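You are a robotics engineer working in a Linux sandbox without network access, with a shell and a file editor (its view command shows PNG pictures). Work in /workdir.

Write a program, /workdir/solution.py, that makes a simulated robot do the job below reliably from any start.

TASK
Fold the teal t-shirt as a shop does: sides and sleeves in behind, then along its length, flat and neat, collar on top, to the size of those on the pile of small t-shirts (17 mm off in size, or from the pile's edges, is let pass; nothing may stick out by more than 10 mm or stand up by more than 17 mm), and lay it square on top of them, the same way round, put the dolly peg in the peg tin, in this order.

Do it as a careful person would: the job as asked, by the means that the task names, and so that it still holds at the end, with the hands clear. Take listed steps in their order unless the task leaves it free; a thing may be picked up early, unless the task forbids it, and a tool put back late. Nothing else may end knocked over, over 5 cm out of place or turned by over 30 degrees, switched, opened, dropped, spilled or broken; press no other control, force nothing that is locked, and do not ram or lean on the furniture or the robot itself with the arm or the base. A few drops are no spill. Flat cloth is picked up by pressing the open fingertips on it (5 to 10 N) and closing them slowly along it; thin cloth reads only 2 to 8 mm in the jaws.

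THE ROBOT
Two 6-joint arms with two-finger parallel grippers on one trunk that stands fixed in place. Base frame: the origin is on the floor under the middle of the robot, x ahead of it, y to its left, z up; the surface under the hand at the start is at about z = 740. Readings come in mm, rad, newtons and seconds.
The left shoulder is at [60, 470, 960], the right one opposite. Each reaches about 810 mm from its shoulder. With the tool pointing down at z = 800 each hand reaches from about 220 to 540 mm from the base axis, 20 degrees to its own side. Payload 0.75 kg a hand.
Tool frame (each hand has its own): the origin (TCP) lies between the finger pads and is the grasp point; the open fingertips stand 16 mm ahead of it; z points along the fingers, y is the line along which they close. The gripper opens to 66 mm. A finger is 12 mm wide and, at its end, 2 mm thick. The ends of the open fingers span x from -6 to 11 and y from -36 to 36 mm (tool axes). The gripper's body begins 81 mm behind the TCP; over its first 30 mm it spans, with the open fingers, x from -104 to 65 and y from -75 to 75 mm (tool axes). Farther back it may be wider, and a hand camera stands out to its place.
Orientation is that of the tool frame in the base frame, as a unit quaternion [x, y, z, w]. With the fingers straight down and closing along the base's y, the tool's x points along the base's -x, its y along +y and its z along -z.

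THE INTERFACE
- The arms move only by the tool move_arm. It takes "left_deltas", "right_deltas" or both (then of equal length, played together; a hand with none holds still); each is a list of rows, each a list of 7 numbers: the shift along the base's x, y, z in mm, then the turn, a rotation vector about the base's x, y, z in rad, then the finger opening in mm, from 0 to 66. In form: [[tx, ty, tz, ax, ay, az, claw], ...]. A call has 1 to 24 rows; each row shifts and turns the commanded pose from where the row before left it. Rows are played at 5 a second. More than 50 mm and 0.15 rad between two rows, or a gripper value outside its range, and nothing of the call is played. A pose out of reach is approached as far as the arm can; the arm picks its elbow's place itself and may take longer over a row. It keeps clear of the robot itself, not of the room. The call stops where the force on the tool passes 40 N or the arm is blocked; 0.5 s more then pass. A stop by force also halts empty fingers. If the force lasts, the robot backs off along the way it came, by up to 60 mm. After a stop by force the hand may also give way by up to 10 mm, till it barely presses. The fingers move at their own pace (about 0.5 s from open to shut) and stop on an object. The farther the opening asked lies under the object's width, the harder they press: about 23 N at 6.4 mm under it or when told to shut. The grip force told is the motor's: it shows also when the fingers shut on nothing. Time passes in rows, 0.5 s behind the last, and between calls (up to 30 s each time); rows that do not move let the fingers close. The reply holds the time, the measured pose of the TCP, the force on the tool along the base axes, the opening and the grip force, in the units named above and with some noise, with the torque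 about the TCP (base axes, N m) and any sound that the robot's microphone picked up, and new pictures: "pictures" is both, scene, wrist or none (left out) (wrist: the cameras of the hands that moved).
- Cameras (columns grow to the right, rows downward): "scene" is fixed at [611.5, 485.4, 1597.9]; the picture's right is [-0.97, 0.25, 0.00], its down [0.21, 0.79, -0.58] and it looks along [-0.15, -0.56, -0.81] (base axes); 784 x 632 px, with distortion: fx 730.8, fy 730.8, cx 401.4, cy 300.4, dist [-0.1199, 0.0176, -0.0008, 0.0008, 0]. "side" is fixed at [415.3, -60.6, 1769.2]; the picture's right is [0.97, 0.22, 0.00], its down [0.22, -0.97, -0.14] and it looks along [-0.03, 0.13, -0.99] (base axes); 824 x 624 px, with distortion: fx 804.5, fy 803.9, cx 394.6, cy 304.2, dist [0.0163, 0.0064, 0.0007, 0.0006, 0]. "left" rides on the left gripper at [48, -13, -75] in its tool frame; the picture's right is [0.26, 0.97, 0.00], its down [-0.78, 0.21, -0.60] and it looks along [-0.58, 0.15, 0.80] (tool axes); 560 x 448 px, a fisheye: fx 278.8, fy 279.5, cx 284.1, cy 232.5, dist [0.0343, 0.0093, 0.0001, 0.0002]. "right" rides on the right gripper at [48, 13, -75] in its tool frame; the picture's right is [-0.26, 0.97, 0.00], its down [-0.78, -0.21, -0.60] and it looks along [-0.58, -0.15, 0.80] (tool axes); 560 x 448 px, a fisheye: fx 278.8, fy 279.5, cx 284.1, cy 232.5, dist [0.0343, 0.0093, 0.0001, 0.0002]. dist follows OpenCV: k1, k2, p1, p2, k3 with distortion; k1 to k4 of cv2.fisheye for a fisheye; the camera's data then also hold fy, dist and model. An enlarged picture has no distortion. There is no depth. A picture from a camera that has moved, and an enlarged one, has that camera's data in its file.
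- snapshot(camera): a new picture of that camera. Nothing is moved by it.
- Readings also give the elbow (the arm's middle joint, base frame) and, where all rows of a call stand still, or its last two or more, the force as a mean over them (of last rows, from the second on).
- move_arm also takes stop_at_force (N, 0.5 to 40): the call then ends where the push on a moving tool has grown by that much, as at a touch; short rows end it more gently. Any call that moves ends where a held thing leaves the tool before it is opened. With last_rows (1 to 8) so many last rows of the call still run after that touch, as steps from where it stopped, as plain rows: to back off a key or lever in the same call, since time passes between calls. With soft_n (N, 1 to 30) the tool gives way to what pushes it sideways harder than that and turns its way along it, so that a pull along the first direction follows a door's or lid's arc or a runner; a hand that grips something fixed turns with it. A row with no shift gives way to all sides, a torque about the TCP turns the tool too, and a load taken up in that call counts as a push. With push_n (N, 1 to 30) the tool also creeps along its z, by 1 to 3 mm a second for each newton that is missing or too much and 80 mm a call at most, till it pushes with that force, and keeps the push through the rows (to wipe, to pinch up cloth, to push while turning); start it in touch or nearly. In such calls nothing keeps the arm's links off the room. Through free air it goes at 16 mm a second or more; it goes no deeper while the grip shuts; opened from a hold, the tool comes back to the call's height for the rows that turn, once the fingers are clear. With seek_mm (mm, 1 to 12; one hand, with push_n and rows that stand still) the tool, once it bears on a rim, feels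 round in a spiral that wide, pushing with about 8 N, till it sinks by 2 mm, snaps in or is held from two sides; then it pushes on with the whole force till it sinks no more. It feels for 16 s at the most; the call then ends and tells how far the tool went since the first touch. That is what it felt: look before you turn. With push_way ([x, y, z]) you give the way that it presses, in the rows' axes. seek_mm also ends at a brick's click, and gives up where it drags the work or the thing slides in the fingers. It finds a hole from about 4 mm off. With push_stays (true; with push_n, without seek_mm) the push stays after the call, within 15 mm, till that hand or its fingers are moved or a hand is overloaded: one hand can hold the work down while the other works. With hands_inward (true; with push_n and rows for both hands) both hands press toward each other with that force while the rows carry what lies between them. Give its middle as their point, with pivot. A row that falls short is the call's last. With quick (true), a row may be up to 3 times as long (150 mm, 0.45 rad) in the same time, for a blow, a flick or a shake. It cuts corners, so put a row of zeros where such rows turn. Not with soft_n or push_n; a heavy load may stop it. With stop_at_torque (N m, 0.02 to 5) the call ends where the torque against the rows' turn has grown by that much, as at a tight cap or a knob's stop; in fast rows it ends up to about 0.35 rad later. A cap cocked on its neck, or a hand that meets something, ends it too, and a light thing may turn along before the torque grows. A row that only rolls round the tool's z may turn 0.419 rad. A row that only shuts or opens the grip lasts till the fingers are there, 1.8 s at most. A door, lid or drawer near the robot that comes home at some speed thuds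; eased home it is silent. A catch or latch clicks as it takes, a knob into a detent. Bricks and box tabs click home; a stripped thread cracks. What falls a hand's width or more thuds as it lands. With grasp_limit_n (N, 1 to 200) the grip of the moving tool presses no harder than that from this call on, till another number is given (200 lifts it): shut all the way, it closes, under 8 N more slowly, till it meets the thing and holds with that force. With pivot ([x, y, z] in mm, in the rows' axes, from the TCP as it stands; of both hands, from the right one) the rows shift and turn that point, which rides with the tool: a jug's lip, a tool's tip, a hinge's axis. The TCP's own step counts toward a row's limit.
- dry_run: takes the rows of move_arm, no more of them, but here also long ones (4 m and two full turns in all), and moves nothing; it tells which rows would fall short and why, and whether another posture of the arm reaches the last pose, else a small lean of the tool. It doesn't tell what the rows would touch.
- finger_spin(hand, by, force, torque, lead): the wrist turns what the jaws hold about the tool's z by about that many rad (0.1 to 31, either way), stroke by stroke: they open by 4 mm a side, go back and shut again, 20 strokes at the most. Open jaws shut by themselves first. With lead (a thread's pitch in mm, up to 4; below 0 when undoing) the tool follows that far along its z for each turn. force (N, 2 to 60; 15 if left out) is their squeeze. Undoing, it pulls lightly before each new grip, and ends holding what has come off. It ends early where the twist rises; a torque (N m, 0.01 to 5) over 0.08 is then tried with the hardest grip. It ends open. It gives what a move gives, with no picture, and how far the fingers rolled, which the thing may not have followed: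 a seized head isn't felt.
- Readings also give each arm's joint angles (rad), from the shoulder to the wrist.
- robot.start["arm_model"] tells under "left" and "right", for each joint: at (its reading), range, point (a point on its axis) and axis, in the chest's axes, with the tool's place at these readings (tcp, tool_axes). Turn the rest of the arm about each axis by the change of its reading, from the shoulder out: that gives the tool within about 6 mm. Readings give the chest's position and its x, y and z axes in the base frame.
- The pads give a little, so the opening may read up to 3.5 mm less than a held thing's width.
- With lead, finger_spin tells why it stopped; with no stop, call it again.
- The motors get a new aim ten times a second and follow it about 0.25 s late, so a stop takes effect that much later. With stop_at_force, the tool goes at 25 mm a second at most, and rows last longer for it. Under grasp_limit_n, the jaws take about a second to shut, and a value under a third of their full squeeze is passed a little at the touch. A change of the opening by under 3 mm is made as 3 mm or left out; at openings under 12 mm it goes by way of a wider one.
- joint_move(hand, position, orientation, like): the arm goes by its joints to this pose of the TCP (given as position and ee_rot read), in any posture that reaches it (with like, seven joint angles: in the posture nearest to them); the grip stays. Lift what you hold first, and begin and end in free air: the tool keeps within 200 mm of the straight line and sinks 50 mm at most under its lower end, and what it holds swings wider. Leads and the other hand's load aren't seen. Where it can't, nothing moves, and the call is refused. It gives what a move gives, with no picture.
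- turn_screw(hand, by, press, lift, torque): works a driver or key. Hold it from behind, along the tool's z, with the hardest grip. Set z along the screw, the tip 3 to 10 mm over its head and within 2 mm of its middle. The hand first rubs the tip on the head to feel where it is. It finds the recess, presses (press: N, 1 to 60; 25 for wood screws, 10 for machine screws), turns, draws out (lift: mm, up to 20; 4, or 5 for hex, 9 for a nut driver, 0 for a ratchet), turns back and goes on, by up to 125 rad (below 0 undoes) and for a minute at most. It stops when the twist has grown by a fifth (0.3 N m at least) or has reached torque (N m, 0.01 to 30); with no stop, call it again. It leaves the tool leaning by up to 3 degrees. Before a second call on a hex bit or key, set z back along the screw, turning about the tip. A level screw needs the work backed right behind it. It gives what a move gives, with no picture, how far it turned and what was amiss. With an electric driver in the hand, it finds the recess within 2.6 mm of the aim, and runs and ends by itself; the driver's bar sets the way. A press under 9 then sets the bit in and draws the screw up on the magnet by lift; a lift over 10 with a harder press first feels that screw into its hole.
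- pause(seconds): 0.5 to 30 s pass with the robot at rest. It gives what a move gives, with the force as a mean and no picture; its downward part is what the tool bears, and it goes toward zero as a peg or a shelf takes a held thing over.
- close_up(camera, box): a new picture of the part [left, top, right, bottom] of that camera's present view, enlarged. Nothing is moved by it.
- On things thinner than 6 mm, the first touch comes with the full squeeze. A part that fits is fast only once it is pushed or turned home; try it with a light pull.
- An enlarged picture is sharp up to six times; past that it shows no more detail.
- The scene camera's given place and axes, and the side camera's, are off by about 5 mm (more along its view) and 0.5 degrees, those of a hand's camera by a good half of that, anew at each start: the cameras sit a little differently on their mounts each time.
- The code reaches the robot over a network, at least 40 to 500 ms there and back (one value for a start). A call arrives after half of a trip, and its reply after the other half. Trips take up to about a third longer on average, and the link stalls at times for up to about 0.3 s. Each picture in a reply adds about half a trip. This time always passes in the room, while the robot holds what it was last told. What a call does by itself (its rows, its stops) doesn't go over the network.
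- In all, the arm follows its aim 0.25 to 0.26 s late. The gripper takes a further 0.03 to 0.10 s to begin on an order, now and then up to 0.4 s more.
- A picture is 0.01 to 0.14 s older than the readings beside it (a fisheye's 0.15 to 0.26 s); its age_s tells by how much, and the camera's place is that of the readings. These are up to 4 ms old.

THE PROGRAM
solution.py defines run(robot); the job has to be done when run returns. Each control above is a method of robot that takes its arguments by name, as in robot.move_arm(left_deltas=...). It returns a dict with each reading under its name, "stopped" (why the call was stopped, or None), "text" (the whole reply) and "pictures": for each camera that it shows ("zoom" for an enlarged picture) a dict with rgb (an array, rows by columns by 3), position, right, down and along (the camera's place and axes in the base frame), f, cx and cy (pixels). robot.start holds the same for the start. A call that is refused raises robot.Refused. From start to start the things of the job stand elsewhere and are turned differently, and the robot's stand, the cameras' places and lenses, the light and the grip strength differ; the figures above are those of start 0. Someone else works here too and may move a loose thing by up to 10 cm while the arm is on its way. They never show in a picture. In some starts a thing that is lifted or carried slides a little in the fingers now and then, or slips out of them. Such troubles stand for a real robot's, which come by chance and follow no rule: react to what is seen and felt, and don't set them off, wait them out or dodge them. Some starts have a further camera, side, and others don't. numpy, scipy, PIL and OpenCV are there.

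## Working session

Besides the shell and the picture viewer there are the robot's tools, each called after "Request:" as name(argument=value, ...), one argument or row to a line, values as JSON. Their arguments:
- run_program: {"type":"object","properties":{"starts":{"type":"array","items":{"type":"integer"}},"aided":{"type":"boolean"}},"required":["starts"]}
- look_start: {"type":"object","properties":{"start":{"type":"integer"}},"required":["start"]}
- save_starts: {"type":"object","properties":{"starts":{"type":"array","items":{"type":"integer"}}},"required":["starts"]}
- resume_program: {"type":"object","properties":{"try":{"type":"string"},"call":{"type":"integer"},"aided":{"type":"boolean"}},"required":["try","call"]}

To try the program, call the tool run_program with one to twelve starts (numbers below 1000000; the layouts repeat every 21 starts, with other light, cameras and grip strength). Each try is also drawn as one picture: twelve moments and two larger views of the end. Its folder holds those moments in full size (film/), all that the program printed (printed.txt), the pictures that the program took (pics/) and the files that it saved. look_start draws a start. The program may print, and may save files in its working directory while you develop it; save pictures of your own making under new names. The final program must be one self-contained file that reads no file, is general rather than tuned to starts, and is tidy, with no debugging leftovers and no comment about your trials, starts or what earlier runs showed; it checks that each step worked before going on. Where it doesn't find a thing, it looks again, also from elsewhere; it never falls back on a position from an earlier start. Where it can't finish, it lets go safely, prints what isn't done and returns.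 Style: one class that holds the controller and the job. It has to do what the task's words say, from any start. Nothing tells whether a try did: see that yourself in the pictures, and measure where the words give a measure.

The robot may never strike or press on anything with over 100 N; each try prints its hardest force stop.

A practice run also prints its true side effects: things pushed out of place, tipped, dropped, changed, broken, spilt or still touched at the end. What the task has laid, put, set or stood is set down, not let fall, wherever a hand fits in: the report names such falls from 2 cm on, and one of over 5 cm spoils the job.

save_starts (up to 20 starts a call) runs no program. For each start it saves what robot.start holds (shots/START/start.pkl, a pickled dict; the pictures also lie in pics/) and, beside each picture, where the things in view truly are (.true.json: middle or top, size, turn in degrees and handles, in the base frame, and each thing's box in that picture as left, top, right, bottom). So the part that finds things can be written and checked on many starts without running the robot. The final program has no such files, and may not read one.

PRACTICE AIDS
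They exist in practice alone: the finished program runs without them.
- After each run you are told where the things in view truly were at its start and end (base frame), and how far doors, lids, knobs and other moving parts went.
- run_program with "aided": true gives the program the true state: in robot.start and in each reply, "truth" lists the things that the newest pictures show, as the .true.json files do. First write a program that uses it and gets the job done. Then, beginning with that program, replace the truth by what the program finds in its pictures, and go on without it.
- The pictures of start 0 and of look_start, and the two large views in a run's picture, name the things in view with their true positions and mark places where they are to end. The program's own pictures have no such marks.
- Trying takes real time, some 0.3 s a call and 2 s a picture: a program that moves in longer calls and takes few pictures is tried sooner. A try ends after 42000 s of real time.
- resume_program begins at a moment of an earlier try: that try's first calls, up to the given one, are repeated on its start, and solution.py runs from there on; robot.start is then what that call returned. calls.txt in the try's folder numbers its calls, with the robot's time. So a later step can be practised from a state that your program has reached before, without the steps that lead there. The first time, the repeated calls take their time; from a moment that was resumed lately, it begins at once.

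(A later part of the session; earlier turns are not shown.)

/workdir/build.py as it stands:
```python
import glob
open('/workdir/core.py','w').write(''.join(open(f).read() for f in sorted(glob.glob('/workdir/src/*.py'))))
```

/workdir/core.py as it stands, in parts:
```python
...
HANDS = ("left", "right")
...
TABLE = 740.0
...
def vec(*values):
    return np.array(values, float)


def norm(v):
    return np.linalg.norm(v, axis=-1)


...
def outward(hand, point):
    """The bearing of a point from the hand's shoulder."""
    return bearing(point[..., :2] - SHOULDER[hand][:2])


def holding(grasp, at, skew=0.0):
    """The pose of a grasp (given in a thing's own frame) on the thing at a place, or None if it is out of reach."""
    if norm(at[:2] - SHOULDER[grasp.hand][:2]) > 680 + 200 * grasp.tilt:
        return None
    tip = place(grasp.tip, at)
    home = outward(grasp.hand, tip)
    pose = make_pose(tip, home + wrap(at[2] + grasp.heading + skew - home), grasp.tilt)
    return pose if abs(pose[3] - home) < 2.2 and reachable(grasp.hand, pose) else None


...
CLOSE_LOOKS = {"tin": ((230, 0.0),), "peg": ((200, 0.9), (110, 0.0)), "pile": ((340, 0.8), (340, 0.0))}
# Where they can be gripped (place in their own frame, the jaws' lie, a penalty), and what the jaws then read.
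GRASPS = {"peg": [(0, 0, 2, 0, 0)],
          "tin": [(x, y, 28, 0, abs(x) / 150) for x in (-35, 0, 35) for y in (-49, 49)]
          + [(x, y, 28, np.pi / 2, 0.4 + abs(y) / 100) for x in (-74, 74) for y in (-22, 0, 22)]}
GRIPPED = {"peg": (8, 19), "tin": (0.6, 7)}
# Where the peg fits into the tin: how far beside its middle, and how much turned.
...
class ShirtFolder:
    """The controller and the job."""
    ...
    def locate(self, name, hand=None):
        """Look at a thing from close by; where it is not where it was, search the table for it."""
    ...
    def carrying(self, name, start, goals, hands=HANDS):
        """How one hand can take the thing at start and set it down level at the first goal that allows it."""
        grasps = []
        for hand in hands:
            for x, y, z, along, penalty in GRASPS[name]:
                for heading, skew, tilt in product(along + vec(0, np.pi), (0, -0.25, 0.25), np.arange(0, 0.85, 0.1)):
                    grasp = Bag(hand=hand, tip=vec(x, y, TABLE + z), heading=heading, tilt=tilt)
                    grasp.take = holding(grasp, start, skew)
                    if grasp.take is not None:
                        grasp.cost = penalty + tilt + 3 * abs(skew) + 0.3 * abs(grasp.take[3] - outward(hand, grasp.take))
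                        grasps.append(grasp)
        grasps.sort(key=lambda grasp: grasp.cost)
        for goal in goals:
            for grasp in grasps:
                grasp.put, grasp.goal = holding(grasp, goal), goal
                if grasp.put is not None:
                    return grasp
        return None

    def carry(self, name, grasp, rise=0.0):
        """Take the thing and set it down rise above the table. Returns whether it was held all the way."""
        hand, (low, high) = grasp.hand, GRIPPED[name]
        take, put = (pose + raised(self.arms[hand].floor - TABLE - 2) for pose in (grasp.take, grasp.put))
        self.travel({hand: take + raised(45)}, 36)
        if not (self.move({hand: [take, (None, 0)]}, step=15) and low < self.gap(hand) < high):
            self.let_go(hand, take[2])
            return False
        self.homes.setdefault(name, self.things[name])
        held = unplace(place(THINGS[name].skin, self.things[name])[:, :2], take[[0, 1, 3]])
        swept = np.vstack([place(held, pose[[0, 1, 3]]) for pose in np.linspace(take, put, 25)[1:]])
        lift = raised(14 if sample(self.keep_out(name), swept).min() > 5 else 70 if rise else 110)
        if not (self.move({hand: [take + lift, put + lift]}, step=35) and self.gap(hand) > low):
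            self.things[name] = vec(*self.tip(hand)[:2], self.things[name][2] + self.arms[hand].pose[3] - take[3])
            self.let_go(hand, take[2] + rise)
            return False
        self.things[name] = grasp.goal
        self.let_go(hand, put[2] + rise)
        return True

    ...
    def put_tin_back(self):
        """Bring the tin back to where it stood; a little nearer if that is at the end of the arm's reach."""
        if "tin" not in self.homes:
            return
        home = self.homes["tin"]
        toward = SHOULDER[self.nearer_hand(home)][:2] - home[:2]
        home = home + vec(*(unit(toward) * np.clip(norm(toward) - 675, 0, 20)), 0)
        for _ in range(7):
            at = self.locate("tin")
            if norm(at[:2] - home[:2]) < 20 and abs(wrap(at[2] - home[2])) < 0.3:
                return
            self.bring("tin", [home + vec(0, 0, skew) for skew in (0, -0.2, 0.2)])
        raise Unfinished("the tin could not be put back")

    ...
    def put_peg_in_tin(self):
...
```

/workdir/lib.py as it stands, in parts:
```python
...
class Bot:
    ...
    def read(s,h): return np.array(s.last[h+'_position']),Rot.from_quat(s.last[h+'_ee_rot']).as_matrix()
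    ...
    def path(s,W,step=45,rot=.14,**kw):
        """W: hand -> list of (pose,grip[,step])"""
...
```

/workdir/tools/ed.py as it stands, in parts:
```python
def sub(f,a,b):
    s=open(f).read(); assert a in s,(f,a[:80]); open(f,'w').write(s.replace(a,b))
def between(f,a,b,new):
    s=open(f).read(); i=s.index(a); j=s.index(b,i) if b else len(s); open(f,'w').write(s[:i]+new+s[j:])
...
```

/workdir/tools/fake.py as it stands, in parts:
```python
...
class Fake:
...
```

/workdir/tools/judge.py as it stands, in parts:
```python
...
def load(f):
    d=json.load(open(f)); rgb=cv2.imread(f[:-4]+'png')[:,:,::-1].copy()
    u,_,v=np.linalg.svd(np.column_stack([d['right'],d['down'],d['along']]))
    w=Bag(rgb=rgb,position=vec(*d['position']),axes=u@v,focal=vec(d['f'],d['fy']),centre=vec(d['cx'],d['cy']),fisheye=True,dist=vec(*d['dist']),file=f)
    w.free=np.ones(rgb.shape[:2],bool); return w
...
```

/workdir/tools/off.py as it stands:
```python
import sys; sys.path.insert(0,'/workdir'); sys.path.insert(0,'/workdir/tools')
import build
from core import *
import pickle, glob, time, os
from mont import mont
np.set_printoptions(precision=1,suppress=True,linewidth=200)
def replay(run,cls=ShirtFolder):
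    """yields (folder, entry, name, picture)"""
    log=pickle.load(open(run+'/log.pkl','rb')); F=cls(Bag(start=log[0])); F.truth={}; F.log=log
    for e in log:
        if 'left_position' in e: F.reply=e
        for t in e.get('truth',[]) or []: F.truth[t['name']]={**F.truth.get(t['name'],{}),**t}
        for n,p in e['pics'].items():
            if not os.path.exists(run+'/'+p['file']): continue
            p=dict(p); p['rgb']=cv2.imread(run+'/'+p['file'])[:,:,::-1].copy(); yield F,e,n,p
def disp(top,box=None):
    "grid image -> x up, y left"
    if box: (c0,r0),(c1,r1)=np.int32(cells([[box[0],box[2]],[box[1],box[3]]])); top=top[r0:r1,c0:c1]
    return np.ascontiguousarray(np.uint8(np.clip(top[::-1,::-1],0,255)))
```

```bash
cd /workdir; cat tools/fake.py | head -60; cat > tools/pegmap.py <<'E'
from fake import *
import core
L=pickle.load(open('layouts.pkl','rb')); st=pickle.load(open('shots/0/start.pkl','rb'))
F=core.ShirtFolder(Fake(st))
l=L[13]; F.room=l.room; F.things=dict(l.things); F.cloth=l.cloth
print(F.things)
a=F.things['peg'][2]
for y in range(-100,400,25):
    row=''
    for x in range(170,360,10):
        at=vec(x,y,a)
        r=''
        for h in HANDS:
            g=F.carrying('peg',at,[at+vec(0,0,s) for s in (0,.25,-.25)],[h])
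            r+=h[0] if g else '.'
        row+=r+' '
    print(f'{y:5d}',row)
for k,l in L.items(): print(k,np.round(l.things['peg'],2),np.round(l.things['tin'],2))
E
PYTHONPATH=$PYTHONPATH:/workdir:/workdir/tools python tools/pegmap.py
```

```text
"""dry test of a job against a fake robot that follows its commands and replays pictures"""
from off import *
import dev,os
class Fake:
    class Refused(Exception): pass
    def __init__(s,start): 
        s.start=start; s.state={k:v for k,v in start.items() if k!='pictures'}; s.t=0
        s.cmd={h:[vec(*start[h+'_position']),Rotation.from_quat(start[h+'_ee_rot']).as_matrix()] for h in HANDS}
    def move_arm(s,**kw):
        for h in HANDS:
            R=kw.get(h+'_deltas')
            if R is None: continue
            assert 1<=len(R)<=24
            for r in R:
                assert norm(r[:3])<=50 and norm(r[3:6])<=.15 and 0<=r[6]<=66,r
                q0=arm_joints(h,*s.cmd[h])
                s.cmd[h]=[s.cmd[h][0]+r[:3],Rotation.from_rotvec(r[3:6]).as_matrix()@s.cmd[h][1]]
                q=arm_joints(h,*s.cmd[h])
                if abs(q-q0).max()>.8 or abs(q[5])>3.03 or abs(q[3])>3.0 or q[1]>-.15 or q[4]>2.19 or q[2]<.1: dev.say('JOINT',h,s.cmd[h][0],q0,q); print('JOINT',h,s.cmd[h][0],q0,q)
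            q=arm_joints(h,*s.cmd[h]); p,A=arm_chain(h,q-joint_lag(h,q,np.zeros(6)))[:2]
            under=max(745-p[2]-16*A[2,2],0); p=p+vec(0,0,under)
            s.state.update({h+'_position':list(p),h+'_ee_rot':list(Rotation.from_matrix(A).as_quat()),h+'_finger_gap':max(R[-1][6],3),h+'_wrist_force':[0,0,3+under*1.2]}); n=len(R)
        s.t+=n*.2+.5; s.state.update(time_s=round(s.t,1),stopped=None,text='')
        return dict(s.state)
    def close_up(s,camera,box): return {'pictures':{'zoom':s.start['pictures'][camera]}}
    def snapshot(s,camera): return {'pictures':{camera:s.start['pictures'][camera]}}
{'tin': array([290.3, 256.6,   0.5]), 'peg': array([242.4,  95.4,   2.3]), 'pile': array([ 724.7, -253.4,    0.7])}
 -100 .. .. .. .r .r .r .r .r .r .r lr lr lr lr lr lr lr lr lr 
  -75 .. .. .. .r .r .r .r .r .r lr lr lr lr lr lr lr lr lr lr 
  -50 .. .. .. .r .r .r .r .r .r lr lr lr lr lr lr lr lr lr lr 
  -25 .. .. .. .r .r .r .r .r .r lr lr lr lr lr lr lr lr lr lr 
    0 .. .. .. .r .r .r .r .r .r lr lr lr lr lr lr lr lr lr lr 
   25 .. .. .. .r .r .r .r .r .r lr lr lr lr lr lr lr lr lr lr 
   50 .. .. .. .r .r .r .r .r .r lr lr lr lr lr lr lr lr lr lr 
   75 .. .. .. .r .r .r .r .r .r lr lr lr lr lr lr lr lr lr lr 
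  100 .. .. .. .r .r .r .r .r .r lr lr lr lr lr lr lr lr lr lr 
  125 .. .. .. .. .r .r .r .r .r lr lr lr lr lr lr lr l. l. l. 
  150 .. .. .. .. .r .. .. .r .r lr lr lr l. l. l. l. l. l. l. 
  175 .. .. .. .. .. .. .. .r .. l. l. l. l. l. l. l. l. l. l. 
  200 .. .. .. .. .. .. .. .. .. l. l. l. l. l. l. l. l. l. l. 
  225 .. .. .. .. .. .. .. .. .. l. l. l. l. l. l. l. l. l. l. 
  250 .. .. .. .. .. .. .. .. .. l. l. l. l. l. l. l. l. l. l. 
  275 .. .. .. .. .. .. .. .. .. l. l. l. l. l. l. l. l. l. l. 
  300 .. .. .. .. .. .. .. .. .. l. l. l. l. l. l. l. l. l. l. 
  325 .. .. .. .. .. .. .. .. .. l. l. l. l. l. l. l. l. l. l. 
  350 .. .. .. .. .. .. .. .. .. l. l. l. l. l. l. l. l. l. l. 
  375 .. .. .. .. .. .. .. .. .. l. l. l. l. l. l. l. l. l. l. 
0 [372.7 -13.8   2.2] [667.3 119.8   3. ]
1 [ 319.8 -197.7    1.7] [542.8 -46.3   2.8]
2 [285.4  23.6   0.9] [474.1 -36.8  -0. ]
3 [489.8 -50.9   0.2] [482.7 104.7   2.3]
4 [240.3  79.6   1.2] [405.4 160.6   0.5]
5 [328.5  31.2   1.2] [474.6 114.1   3.2]
6 [292.4  23.1   1.9] [655.3 102.6   2.8]
7 [337.2 138.9   1. ] [585.4 201.7   2.9]
8 [346.7  37.2   0.8] [551.9 130.8   0.2]
9 [411.4 149.2   2.2] [564.7  56.4   0.6]
10 [352.5 101.2   0.6] [545.5  60.2   0.5]
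11 [329.1  35.4   0.6] [489.8  85.4   2.8]
12 [338.3 232.8   1.6] [578.8 230.7   0.1]
13 [242.4  95.4   2.3] [290.3 256.6   0.5]
14 [297.6 -86.5   0.8] [474.1   7.9   0.1]
15 [280.4 101.    1.7] [565.  149.5   0.5]
16 [336.6 -76.1   1.9] [559.6  16.9   0.2]
17 [366.3 103.7   0.4] [552.6  50.8   3.2]
18 [293.8  40.9   1.2] [429.3 151.8   0.1]
19 [319.5  68.7   2.1] [502.6 176.5   0.1]
20 [413.   24.1   1.2] [ 594.6 -130.5    0.3]
```

```bash
cd /workdir; cat tools/ed.py; python - <<'E'
import sys; sys.path.insert(0,'tools')
from ed import *
sub(C,'GRASPS = {"peg": [(0, 0, 2, 0, 0)],','GRASPS = {"peg": [(x, 0, 2, 0, abs(x) / 20) for x in (-20, 0, 20)],')
sub(D,'(0, -0.25, 0.25), np.arange(0, 0.85, 0.1)):','(0, -0.25, 0.25), np.arange(-3, 9) / 10):')
sub(D,'grasp.cost = penalty + tilt + 3 * abs(skew) + 0.3 * abs(grasp.take[3] - outward(hand, grasp.take))',
 '''turned = abs(grasp.take[3] - outward(hand, grasp.take))
                        grasp.cost = penalty + max(tilt, -4 * tilt) + 3 * abs(skew) + 0.3 * turned''')
sub(D,'''        """Bring the tin back to where it stood; a little nearer if that is at the end of the arm's reach."""
''','''        """Bring the tin back to where it stood; a little nearer if that is at the end of the arm's reach.

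        If the peg lies in the way there, it goes into the tin first.
        """
''')
sub(D,'''np.clip(norm(toward) - 675, 0, 20)), 0)
''','''np.clip(norm(toward) - 675, 0, 20)), 0)
        with suppress(Unfinished):
            if norm(self.locate("peg")[:2] - home[:2]) < 150:
                self.put_peg_in_tin()
''')
E
python build.py; cat > tools/pegmap.py <<'E'
from fake import *
import core
L=pickle.load(open('layouts.pkl','rb')); st=pickle.load(open('shots/0/start.pkl','rb'))
F=core.ShirtFolder(Fake(st))
l=L[13]; F.room=l.room; F.things=dict(l.things); F.cloth=l.cloth
for y in range(-300,401,50):
    row=''
    for a in np.arange(12)*np.pi/12:
        for x in range(170,360,10):
            at=vec(x,y,a)
            if F.carrying('peg',at,[at+vec(0,0,s) for s in (0,.25,-.25)]): break
        row+=f'{x} '
    print(f'{y:5d}',row,flush=True)
E
PYTHONPATH=$PYTHONPATH:/workdir:/workdir/tools python tools/pegmap.py
```

```text
def sub(f,a,b):
    s=open(f).read(); assert a in s,(f,a[:80]); open(f,'w').write(s.replace(a,b))
def between(f,a,b,new):
    s=open(f).read(); i=s.index(a); j=s.index(b,i) if b else len(s); open(f,'w').write(s[:i]+new+s[j:])
G='/workdir/src/a_geometry.py'; V='/workdir/src/b_vision.py'; S='/workdir/src/b_wshirt.py'; C='/workdir/src/c_control.py'; D='/workdir/src/d_things.py'; E='/workdir/src/e_cloth.py'; F='/workdir/src/f_fold.py'
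 -300 180 220 220 220 230 250 260 230 200 190 180 180 
 -250 180 180 220 220 230 250 260 230 200 190 180 180 
 -200 180 180 220 220 230 250 260 230 200 190 180 180 
 -150 180 180 190 190 200 230 260 230 200 190 180 180 
 -100 180 180 180 190 200 230 260 230 200 190 180 180 
  -50 180 180 180 190 200 230 260 230 200 190 180 180 
    0 180 180 180 190 200 230 260 230 200 190 180 180 
   50 180 180 180 190 200 230 260 230 200 190 180 180 
  100 180 180 180 190 200 230 260 230 200 190 180 180 
  150 180 180 180 190 200 230 260 230 200 190 190 180 
  200 180 180 180 190 200 230 260 250 230 220 220 180 
  250 180 180 180 190 200 230 260 250 230 220 220 180 
  300 180 180 180 190 200 230 260 250 230 220 220 220 
  350 220 190 190 200 210 230 260 250 230 220 220 220 
  400 220 220 210 210 220 230 260 250 230 220 220 220 
```

```bash
cd /workdir; python - <<'E'
import sys; sys.path.insert(0,'tools')
from ed import *
between(C,'# Where they can be gripped','GRIPPED =','''# Where they can be gripped (place in their own frame, the hand's heading and roll, a penalty), and what the jaws then read.
# An awkward grasp is used only where there is no other, as right at the trunk.
AWKWARD = 5.0
GRASPS = {"peg": [(0, 0, 2, 0, 0, 0), (-20, 0, 2, 0, 0, AWKWARD), (20, 0, 2, 0, 0, AWKWARD)]
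          + [(0, 0, 4, np.pi / 2, roll, AWKWARD + 0.5) for roll in (-np.pi / 2, np.pi / 2)],
          "tin": [(x, y, 28, 0, 0, abs(x) / 150) for x in (-35, 0, 35) for y in (-49, 49)]
          + [(x, y, 28, np.pi / 2, 0, 0.4 + abs(y) / 100) for x in (-74, 74) for y in (-22, 0, 22)]}
''')
between(D,'        grasps = []\n','    def carry(','''        grasps = []
        for hand, (x, y, z, along, roll, penalty) in product(hands, GRASPS[name]):
            for heading, skew, tilt in product(along + vec(0, np.pi), (0, -0.25, 0.25), np.arange(-4, 9) / 10):
                grasp = Bag(hand=hand, tip=vec(x, y, TABLE + z), heading=heading, tilt=tilt, roll=roll)
                grasp.take = holding(grasp, start, skew)
                if grasp.take is not None:
                    turned = abs(grasp.take[3] - outward(hand, grasp.take))
                    grasp.cost = max(penalty, AWKWARD * (tilt < 0)) + abs(tilt) + 3 * abs(skew) + 0.3 * turned
                    grasps.append(grasp)
        grasps.sort(key=lambda grasp: grasp.cost)
        grasps = [grasp for grasp in grasps if grasp.cost < AWKWARD] or grasps[:3]
        for goal in goals:
            for grasp in grasps:
                grasp.put, grasp.goal = holding(grasp, goal), goal
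                if grasp.put is not None:
                    return grasp
        return None

''')
sub(G,'skew - home), grasp.tilt)','skew - home), grasp.tilt, grasp.roll)')
E
python build.py; PYTHONPATH=$PYTHONPATH:/workdir:/workdir/tools python tools/pegmap.py; awk 'length>130{print FILENAME": "FNR": "length}' src/*.py
```

```text
 -300 180 200 210 200 200 200 200 230 200 190 180 180 
 -250 180 180 210 200 200 200 200 200 200 190 180 180 
 -200 180 180 210 200 200 200 200 200 200 190 180 180 
 -150 180 180 190 190 200 200 200 200 200 190 180 180 
 -100 180 180 180 190 200 200 200 200 200 190 180 180 
  -50 180 180 180 190 200 200 200 200 200 190 180 180 
    0 180 180 180 190 200 200 200 200 200 190 180 180 
   50 180 180 180 190 200 200 200 200 200 190 180 180 
  100 180 180 180 190 200 200 200 200 200 190 180 180 
  150 180 180 180 190 200 200 200 200 200 190 190 180 
  200 180 180 180 190 200 200 200 200 200 200 210 180 
  250 180 180 180 190 200 200 200 200 200 200 210 180 
  300 180 180 180 190 200 230 200 200 200 200 210 200 
  350 200 190 190 200 210 230 200 200 200 200 210 200 
  400 200 200 210 210 220 230 230 200 200 200 210 200 
src/f_fold.py: 8: 131
src/f_fold.py: 46: 131
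src/f_fold.py: 147: 137
src/f_fold.py: 152: 136
src/f_fold.py: 166: 136
src/f_fold.py: 203: 132
src/f_fold.py: 227: 142
```

```bash
cd /workdir; cat src/e_cloth.py
```

```text
    # ---- Handling cloth

    def look_at_shirt(self, height=4.0):
        """Map the shirt's outline at a height over the table, from more places where it is hidden or far out."""
        views = []
        for pose in (ACROSS, OVER, WIDE):
            views += self.look_from({hand: self.own(hand, pose) for hand in HANDS})
            if pose is ACROSS:
                views += [self.view(name) for name in self.robot.start["pictures"] if name not in HANDS]
            cloth = cloth_map(views, TABLE + height)
            if cloth and (pose is WIDE or (cloth.hidden < 0.015 and abs(cloth.outline[:, 1]).max() < 360)):
                flat = height > 4 or cloth.area > HEAP_AREA
                self.cloth = cloth_map(views, TABLE + height, carve=3) if flat else cloth
                return self.cloth
        raise Unfinished("the teal t-shirt is not in sight")

    def bite(self, point, out, **how):
        """Where and how to pinch: a point of the outline and the bearing out of the cloth there."""
        return Bag(**{**dict(point=point, out=way(out), closing=out, depth=14, opening=36, thickness=10, base=0), **how})

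    def edge_bite(self, at, toward, within=(-np.inf, np.inf), **how):
        """A bite at the outline's farthest point toward an angle of a frame, on the table and within a stretch of its x."""
        local = unplace(self.cloth.outline, at)
        beyond = abs(local[:, 0] - np.clip(local[:, 0], *within)) + np.maximum(2 - sample(self.room, self.cloth.outline), 0)
        reach = local @ way(toward) - 50 * beyond
        near = norm(local - local[reach.argmax()]) < 25
        return self.bite(self.cloth.outline[near & (reach > reach.max() - 2)].mean(0), at[2] + toward, **how)

    def pinch_poses(self, bites):
        """The poses for bites, or None if one is out of reach or too near the pile."""
        likes, tips = {}, {}
        for hand, bite in bites.items():
            if not bite.base and (abs(unplace(bite.point, self.things["pile"])) < PILE_SIZE / 2 + 15).all():
                return None
            home = outward(hand, bite.point)
            likes[hand] = home + wrap(bite.closing + np.pi / 2 - home, np.pi), 0.1
            tips[hand] = vec(*(bite.point - bite.depth * bite.out), self.arms[hand].floor + bite.base)
        poses = poses_at(tips, likes)
        for pose in (poses or {}).values():
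            pose[:2] += 3 * way(pose[3])
        return poses

    def edge_shift(self, view, bite):
        """How far the cloth's edge about a bite lies from the map's in a close view."""
        patch, z = bite.point + GRID[:56, :56] - GRID[28, 28], TABLE + 0.6 * bite.thickness
        seen = from_above(view, view.free & (view.masks.teal | ~view.masks.dark), z, patch) > 0.99
        seen &= norm(patch - bite.point) < 50
        cloth = from_above(view, view.masks.teal, z, patch)[seen]
        shifts = [vec(*shift) for shift in product(np.arange(-16, 17, 2), repeat=2)]
        return min(shifts, key=lambda s: abs(sample(self.cloth.mask, patch[seen] - s) - cloth).sum() + 0.25 * s @ s)

    def pinch(self, bites):
        """Press the open fingertips on the cloth and close them. Returns whether every hand holds cloth.

        Each bite then tells where the cloth lay that is now at the jaws (held), and that in the map (mapped).
        """
        poses = self.pinch_poses(bites)
        if poses is None or not self.travel({h: pose + raised(34 + bites[h].thickness) for h, pose in poses.items()}, 36):
            return False
        shifts = {hand: self.edge_shift(self.view(hand), bite) if bite.depth else vec(0, 0) for hand, bite in bites.items()}
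        for hand, pose in poses.items():
            pose[:2] += shifts[hand]
        self.move({h: [(pose + raised(12 + bites[h].thickness), bites[h].opening), pose - raised(4)]
                   for h, pose in poses.items()}, step=15)
        for _ in range(4):
            deeper = {}
            for hand in poses:
                reach = norm(self.tip(hand)[:2] - SHOULDER[hand][:2])
                push = self.reply[hand + "_wrist_force"][2] - 2000 / reach
                if push < 4.0 and self.arms[hand].pose[2] > TABLE + bites[hand].base - 22:
                    deeper[hand] = [self.arms[hand].pose - raised((8.5 - push) * reach ** 2 / 400e3)]
            if not deeper or not self.move(deeper):
                break
        for hand, bite in bites.items():
            bite.held = self.tip(hand)[:2] - 0.28 * bite.opening * bite.out
            bite.mapped = bite.held - shifts[hand]
        shut = {hand: [(None, 0)] for hand in poses}
        if not self.move(shut):
            self.move(shut)
        for hand, bite in bites.items():
            arm = self.arms[hand]
            arm.pinched = arm.pose[3:5].copy()
            if bite.thickness <= 10:
                arm.floor = np.clip(self.tip(hand)[2], TABLE - 2, min(TABLE + 8, arm.floor + 3))
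        return self.holds(poses)

    def holds(self, hands):
        return all(self.arms[hand].grip == 0 and self.gap(hand) > 0.8 for hand in hands)

    def lead(self, tracks, spin=0.0, step=45.0):
        """Lead held cloth along tracks (x, y, height over the table), turning the hands by spin on the way.

        Points out of reach are drawn in. Returns whether the cloth is still held at the end.
        """
        hands = list(tracks)
        last = np.array([self.arms[hand].pose for hand in hands])
        points = [last[:, :3]]
        for stop in zip(*tracks.values()):
            goal = np.array([point + vec(0, 0, self.arms[hand].floor) for hand, point in zip(hands, stop)])
            points += list(np.linspace(points[-1], goal, int(norm(goal - points[-1]).max() / (2 * step)) + 2)[1:])
        stops = []
        for tips in points[1:]:
            for hand in hands:
                self.arms[hand].pinched[0] += spin / (len(points) - 1)
            likes = {hand: (self.arms[hand].pinched + pose[3:5]) / 2 for hand, pose in zip(hands, last)}
            for _ in range(40):
                poses = poses_at(dict(zip(hands, tips)), likes)
                if poses:
                    break
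                tips = tips + [vec(*way(outward(hand, tip)), 0) * (-4 if tip[0] > 285 else 4) for hand, tip in zip(hands, tips)]
            else:
                return False
            last = np.array([poses[hand] for hand in hands])
            stops.append(last)
        for _ in range(3):
            arrived = self.move(dict(zip(hands, zip(*stops))), step)
            if arrived or not self.holds(hands):
                return arrived and self.holds(hands)
            passed = np.argmin([norm(stop[0, :3] - self.tip(hands[0])) for stop in stops])
            stops = stops[min(passed + 1, len(stops) - 1):]
        return False

    def release(self, strokes, opening=26):
        """Open, and stroke each hand's pinch flat on the way out."""
        plan = {}
        for hand, stroke in strokes.items():
            pose = self.arms[hand].pose
            out = next((option.pose for share in np.linspace(1, 0.2, 5)
                        for option in pose_options(hand, pose[:3] + share * vec(*stroke, 0), *pose[3:5])), pose)
            plan[hand] = [(None, opening), out, out + raised(50)]
        self.move(plan, step=22)

    def pull_taut(self):
        """Draw the hands apart till the cloth holds them back. Returns half the span at which it is just taut."""
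        left, right = (self.arms[hand].pose[:3] - vec(0, 0, self.arms[hand].floor) for hand in HANDS)
        half = norm(left - right) / 2
        slack = min(2 * half - norm(self.tip("left") - self.tip("right")), 4)
        while half < 225:
            half += 12
            if not self.lead({hand: [(left + right) / 2 + SIDE[hand] * half * unit(left - right)] for hand in HANDS}):
                break
            apart = norm(self.tip("left") - self.tip("right"))
            if 2 * half - apart > slack + 10:
                return (apart + slack) / 2
        return half

    def put_down(self):
        """After a slip or a miss, lay down on the bench what the hands still hold, and let go."""
        holding = [hand for hand in HANDS if self.holds([hand])]
        height = max([self.tip(hand)[2] - TABLE for hand in holding], default=0)
        if height > 150 or any(norm(self.tip(hand)[:2] - self.things["pile"][:2]) < 170 for hand in holding):
            for hand in set(HANDS) - set(holding):
                self.move({hand: [self.arms[hand].pose + raised(30), self.own(hand, REST)]})
            half = norm(self.tip("left") - self.tip("right")) / 2 - 10 if len(holding) == 2 else 0
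            self.lead({hand: [place(vec(x, SIDE[hand] * half, z), self.bench) for x, z in ((300, HANG), (40, 60), (40, 14))]
                       for hand in holding})
        elif height > 35:
            self.lead({hand: [vec(*self.tip(hand)[:2], 25)] for hand in holding})
        shut = [hand for hand in HANDS if self.arms[hand].grip == 0]
        if shut:
            self.release({hand: vec(0, 0) for hand in shut})

    # ---- Spreading the shirt

    def lay(self, bites, away):
        """Take the shirt by two points, let it hang, pull it taut, and lay it out on the bench, toward the robot or away."""
        if not self.pinch(bites):
            return False
        end, travel = (self.bench + vec(410, 0, np.pi), 390) if away else (self.bench, 440)
        left, right = bites["left"].held, bites["right"].held
        spin, half = wrap(np.pi / 2 - bearing(left - right)), max(norm(left - right) / 2 - 6, 85)
        middles = np.linspace(vec(*(left + right) / 2, 50), place(vec(0.65 * travel, 0, HANG), end), 6)
        spans = half * way(np.linspace(np.pi / 2 - spin, np.pi / 2, 6))
        if not self.lead({hand: middles + SIDE[hand] * np.c_[spans, np.zeros(6)] for hand in HANDS}, spin):
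            return False

        def abreast(*stops):
            return {hand: [place(vec(x, 0, z), end) + vec(0, SIDE[hand] * half, 0) for x, z in stops] for hand in HANDS}

        half = self.pull_taut() + 2
        far = next((x for x in np.arange(travel, 0, -8) if poses_at(
            {hand: track[0] + vec(0, 0, TABLE + 4) for hand, track in abreast((x, HANG - 25)).items()},
            {hand: (0, 1.3) for hand in HANDS})), 0)
        if not (self.holds(HANDS) and self.lead(abreast((far - 25, HANG), (far, HANG - 35), (far - 15, 375), (45, 45)))):
            return False
        half -= 4
        if not self.lead(abreast((18, LOW)), step=20):
            return False
        self.last_held = np.array([self.tip(hand)[:2] for hand in HANDS])
        self.release({hand: -25 * way(end[2]) for hand in HANDS})
        return True

    def drag(self, hand, bite, goal):
        """Pull the shirt over the table by one point."""
        if not (self.pinch({hand: bite}) and self.lead({hand: [vec(*bite.held, 22), vec(*goal, 22), vec(*goal, 10)]})):
            return False
        self.release({hand: vec(0, 0)})
        return True

    def corner_bites(self, pair):
        """Bites at two corners for the left and the right hand: across the tips of a heap, and deeper after a miss."""
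        bites = {hand: self.bite(corner.point, bearing(corner.out)) for hand, corner in zip(HANDS, pair)}
        for bite in bites.values():
            if self.cloth.area < HEAP_AREA:
                bite.depth, bite.opening, bite.closing, bite.thickness = 19, 50, bite.closing + np.pi / 2, 20
            bite.depth += 8 * (self.misses % 4)
        return bites

    def holds_to_try(self, fit):
        """Corners for the left and the right hand, and whether to lay the shirt away from the robot by them; best first.

        A heap is taken by its tips. An open shirt is taken by its hem, or by a side where it has to be turned first.
        """
        heap, face_up = self.cloth.area < HEAP_AREA, len(self.cloth.duck) > DUCK_CELLS

        def rank(edge):
            if heap:
                return -edge.length - 60 * sum(end.sharp for end in edge.ends)
            return edge.doubt + 30 * sum(norm(self.last_held - end.point).min() < 70 for end in edge.ends)

        found = [(edge.ends, edge.doubt < 2.3 and not heap) for edge in sorted(edges(self.cloth), key=rank) if edge.length > 170]
        known = fit.overlap > 0.775
        if known:
            ring = [self.edge_bite(fit.at, *corner) for corner in RING]
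            found = [((ring[i], ring[j]), i + j == 5) for i, j in ((2, 3), (1, 2), (3, 4), (0, 2), (3, 5))] + found
            found[1:5] = sorted(found[1:5], key=lambda side: not self.pinch_poses(self.corner_bites(left_first(side[0]))))
        for ends, hem in found:
            askew = abs(wrap(bearing(ends[0].point - ends[1].point) - np.pi / 2))
            if not hem:
                yield left_first(ends), heap or (askew < np.pi / 2) == face_up
            elif abs(askew - np.pi * face_up) < 1.85:
                yield ends[::-1] if face_up else ends, False
            elif not known:
                yield left_first(ends), False

    def spread_once(self, fit):
        """One step toward the shirt lying open: lay it out by two corners, or pull one nearer that its hand does not reach."""
        cloth = self.cloth
        for pair, away in self.holds_to_try(fit):
            bites = self.corner_bites(pair)
            if self.pinch_poses(bites):
                return self.lay(bites, away)
            reaching = {hand: [h for h in HANDS if self.pinch_poses({h: bite})] for hand, bite in bites.items()}
            for hand, bite in bites.items():
                toward = SHOULDER[hand][:2] - bite.point
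                goal = np.maximum(bite.point + unit(toward) * max(norm(toward) - 665, 50), (self.bench[0] + 50, -np.inf))
                hidden = fit.overlap > 0.775 and sample(cloth.depth, goal[None])[0] > 30
                if all(reaching.values()) and hand not in reaching[hand] and not hidden:
                    return self.drag(reaching[hand][0], bite, goal)
        hand, point = min(product(HANDS, cloth.outline), key=lambda choice: norm(choice[1] - SHOULDER[choice[0]][:2]))
        bite = self.bite(point, bearing(point - cloth.centre), depth=22, opening=54)
        return self.drag(hand, bite, point + place(vec(150, 0), self.bench) - cloth.centre)

    def fetch(self):
        """Lift the shirt from on or beside the pile, and lay it down on the bench."""
        on_pile = depth_in(draw(place(FOLDED, self.things["pile"])))
        top = cloth_map(self.cloth.views, PILE_TOP + 10) or self.cloth
        room, base = np.minimum(top.depth, on_pile), PILE_TOP - TABLE
        if room.max() < 30:
            room, base = np.minimum(self.cloth.depth, -on_pile - 30), 0
        spots = GRID[room > min(room.max() - 3, 34)]
        point = spots[norm(spots - SHOULDER["right"][:2]).argmin()]
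        bite = self.bite(point, outward("right", point) + np.pi / 2, depth=0, opening=54, thickness=25, base=base)
        if self.pinch({"right": bite}):
            self.lead({"right": [vec(*point, HANG), vec(*place(vec(200, 0), self.bench), HANG)]})
        self.put_down()

    def spread(self):
        """Get the shirt to lie flat on the bench, face down, its hem toward the robot. Returns its frame."""
        lays = 0
        for _ in range(20):
            cloth = self.look_at_shirt()
            if cloth.mask[draw(place(FOLDED * 1.25, self.things["pile"]))].any() and cloth.area < HEAP_AREA * 1.5:
                self.fetch()
                continue
            fit = best_lie(cloth)
            if norm(fit.at[:2] - self.bench[:2]) < 60 and abs(fit.at[2]) < 0.2 and len(cloth.duck) <= DUCK_CELLS:
                flat = fit.overlap > max(0.905 - 0.03 * lays, 0.8) and fit.high[0] - fit.low[0] > 392
                if flat and sleeve_area(cloth, fit.at) > 4000 - 1500 * lays:
                    return fit.at
                lays += fit.overlap > 0.8
            self.misses = 0 if self.spread_once(fit) else self.misses + 1
            self.put_down()
        raise Unfinished("the t-shirt could not be spread out")
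```

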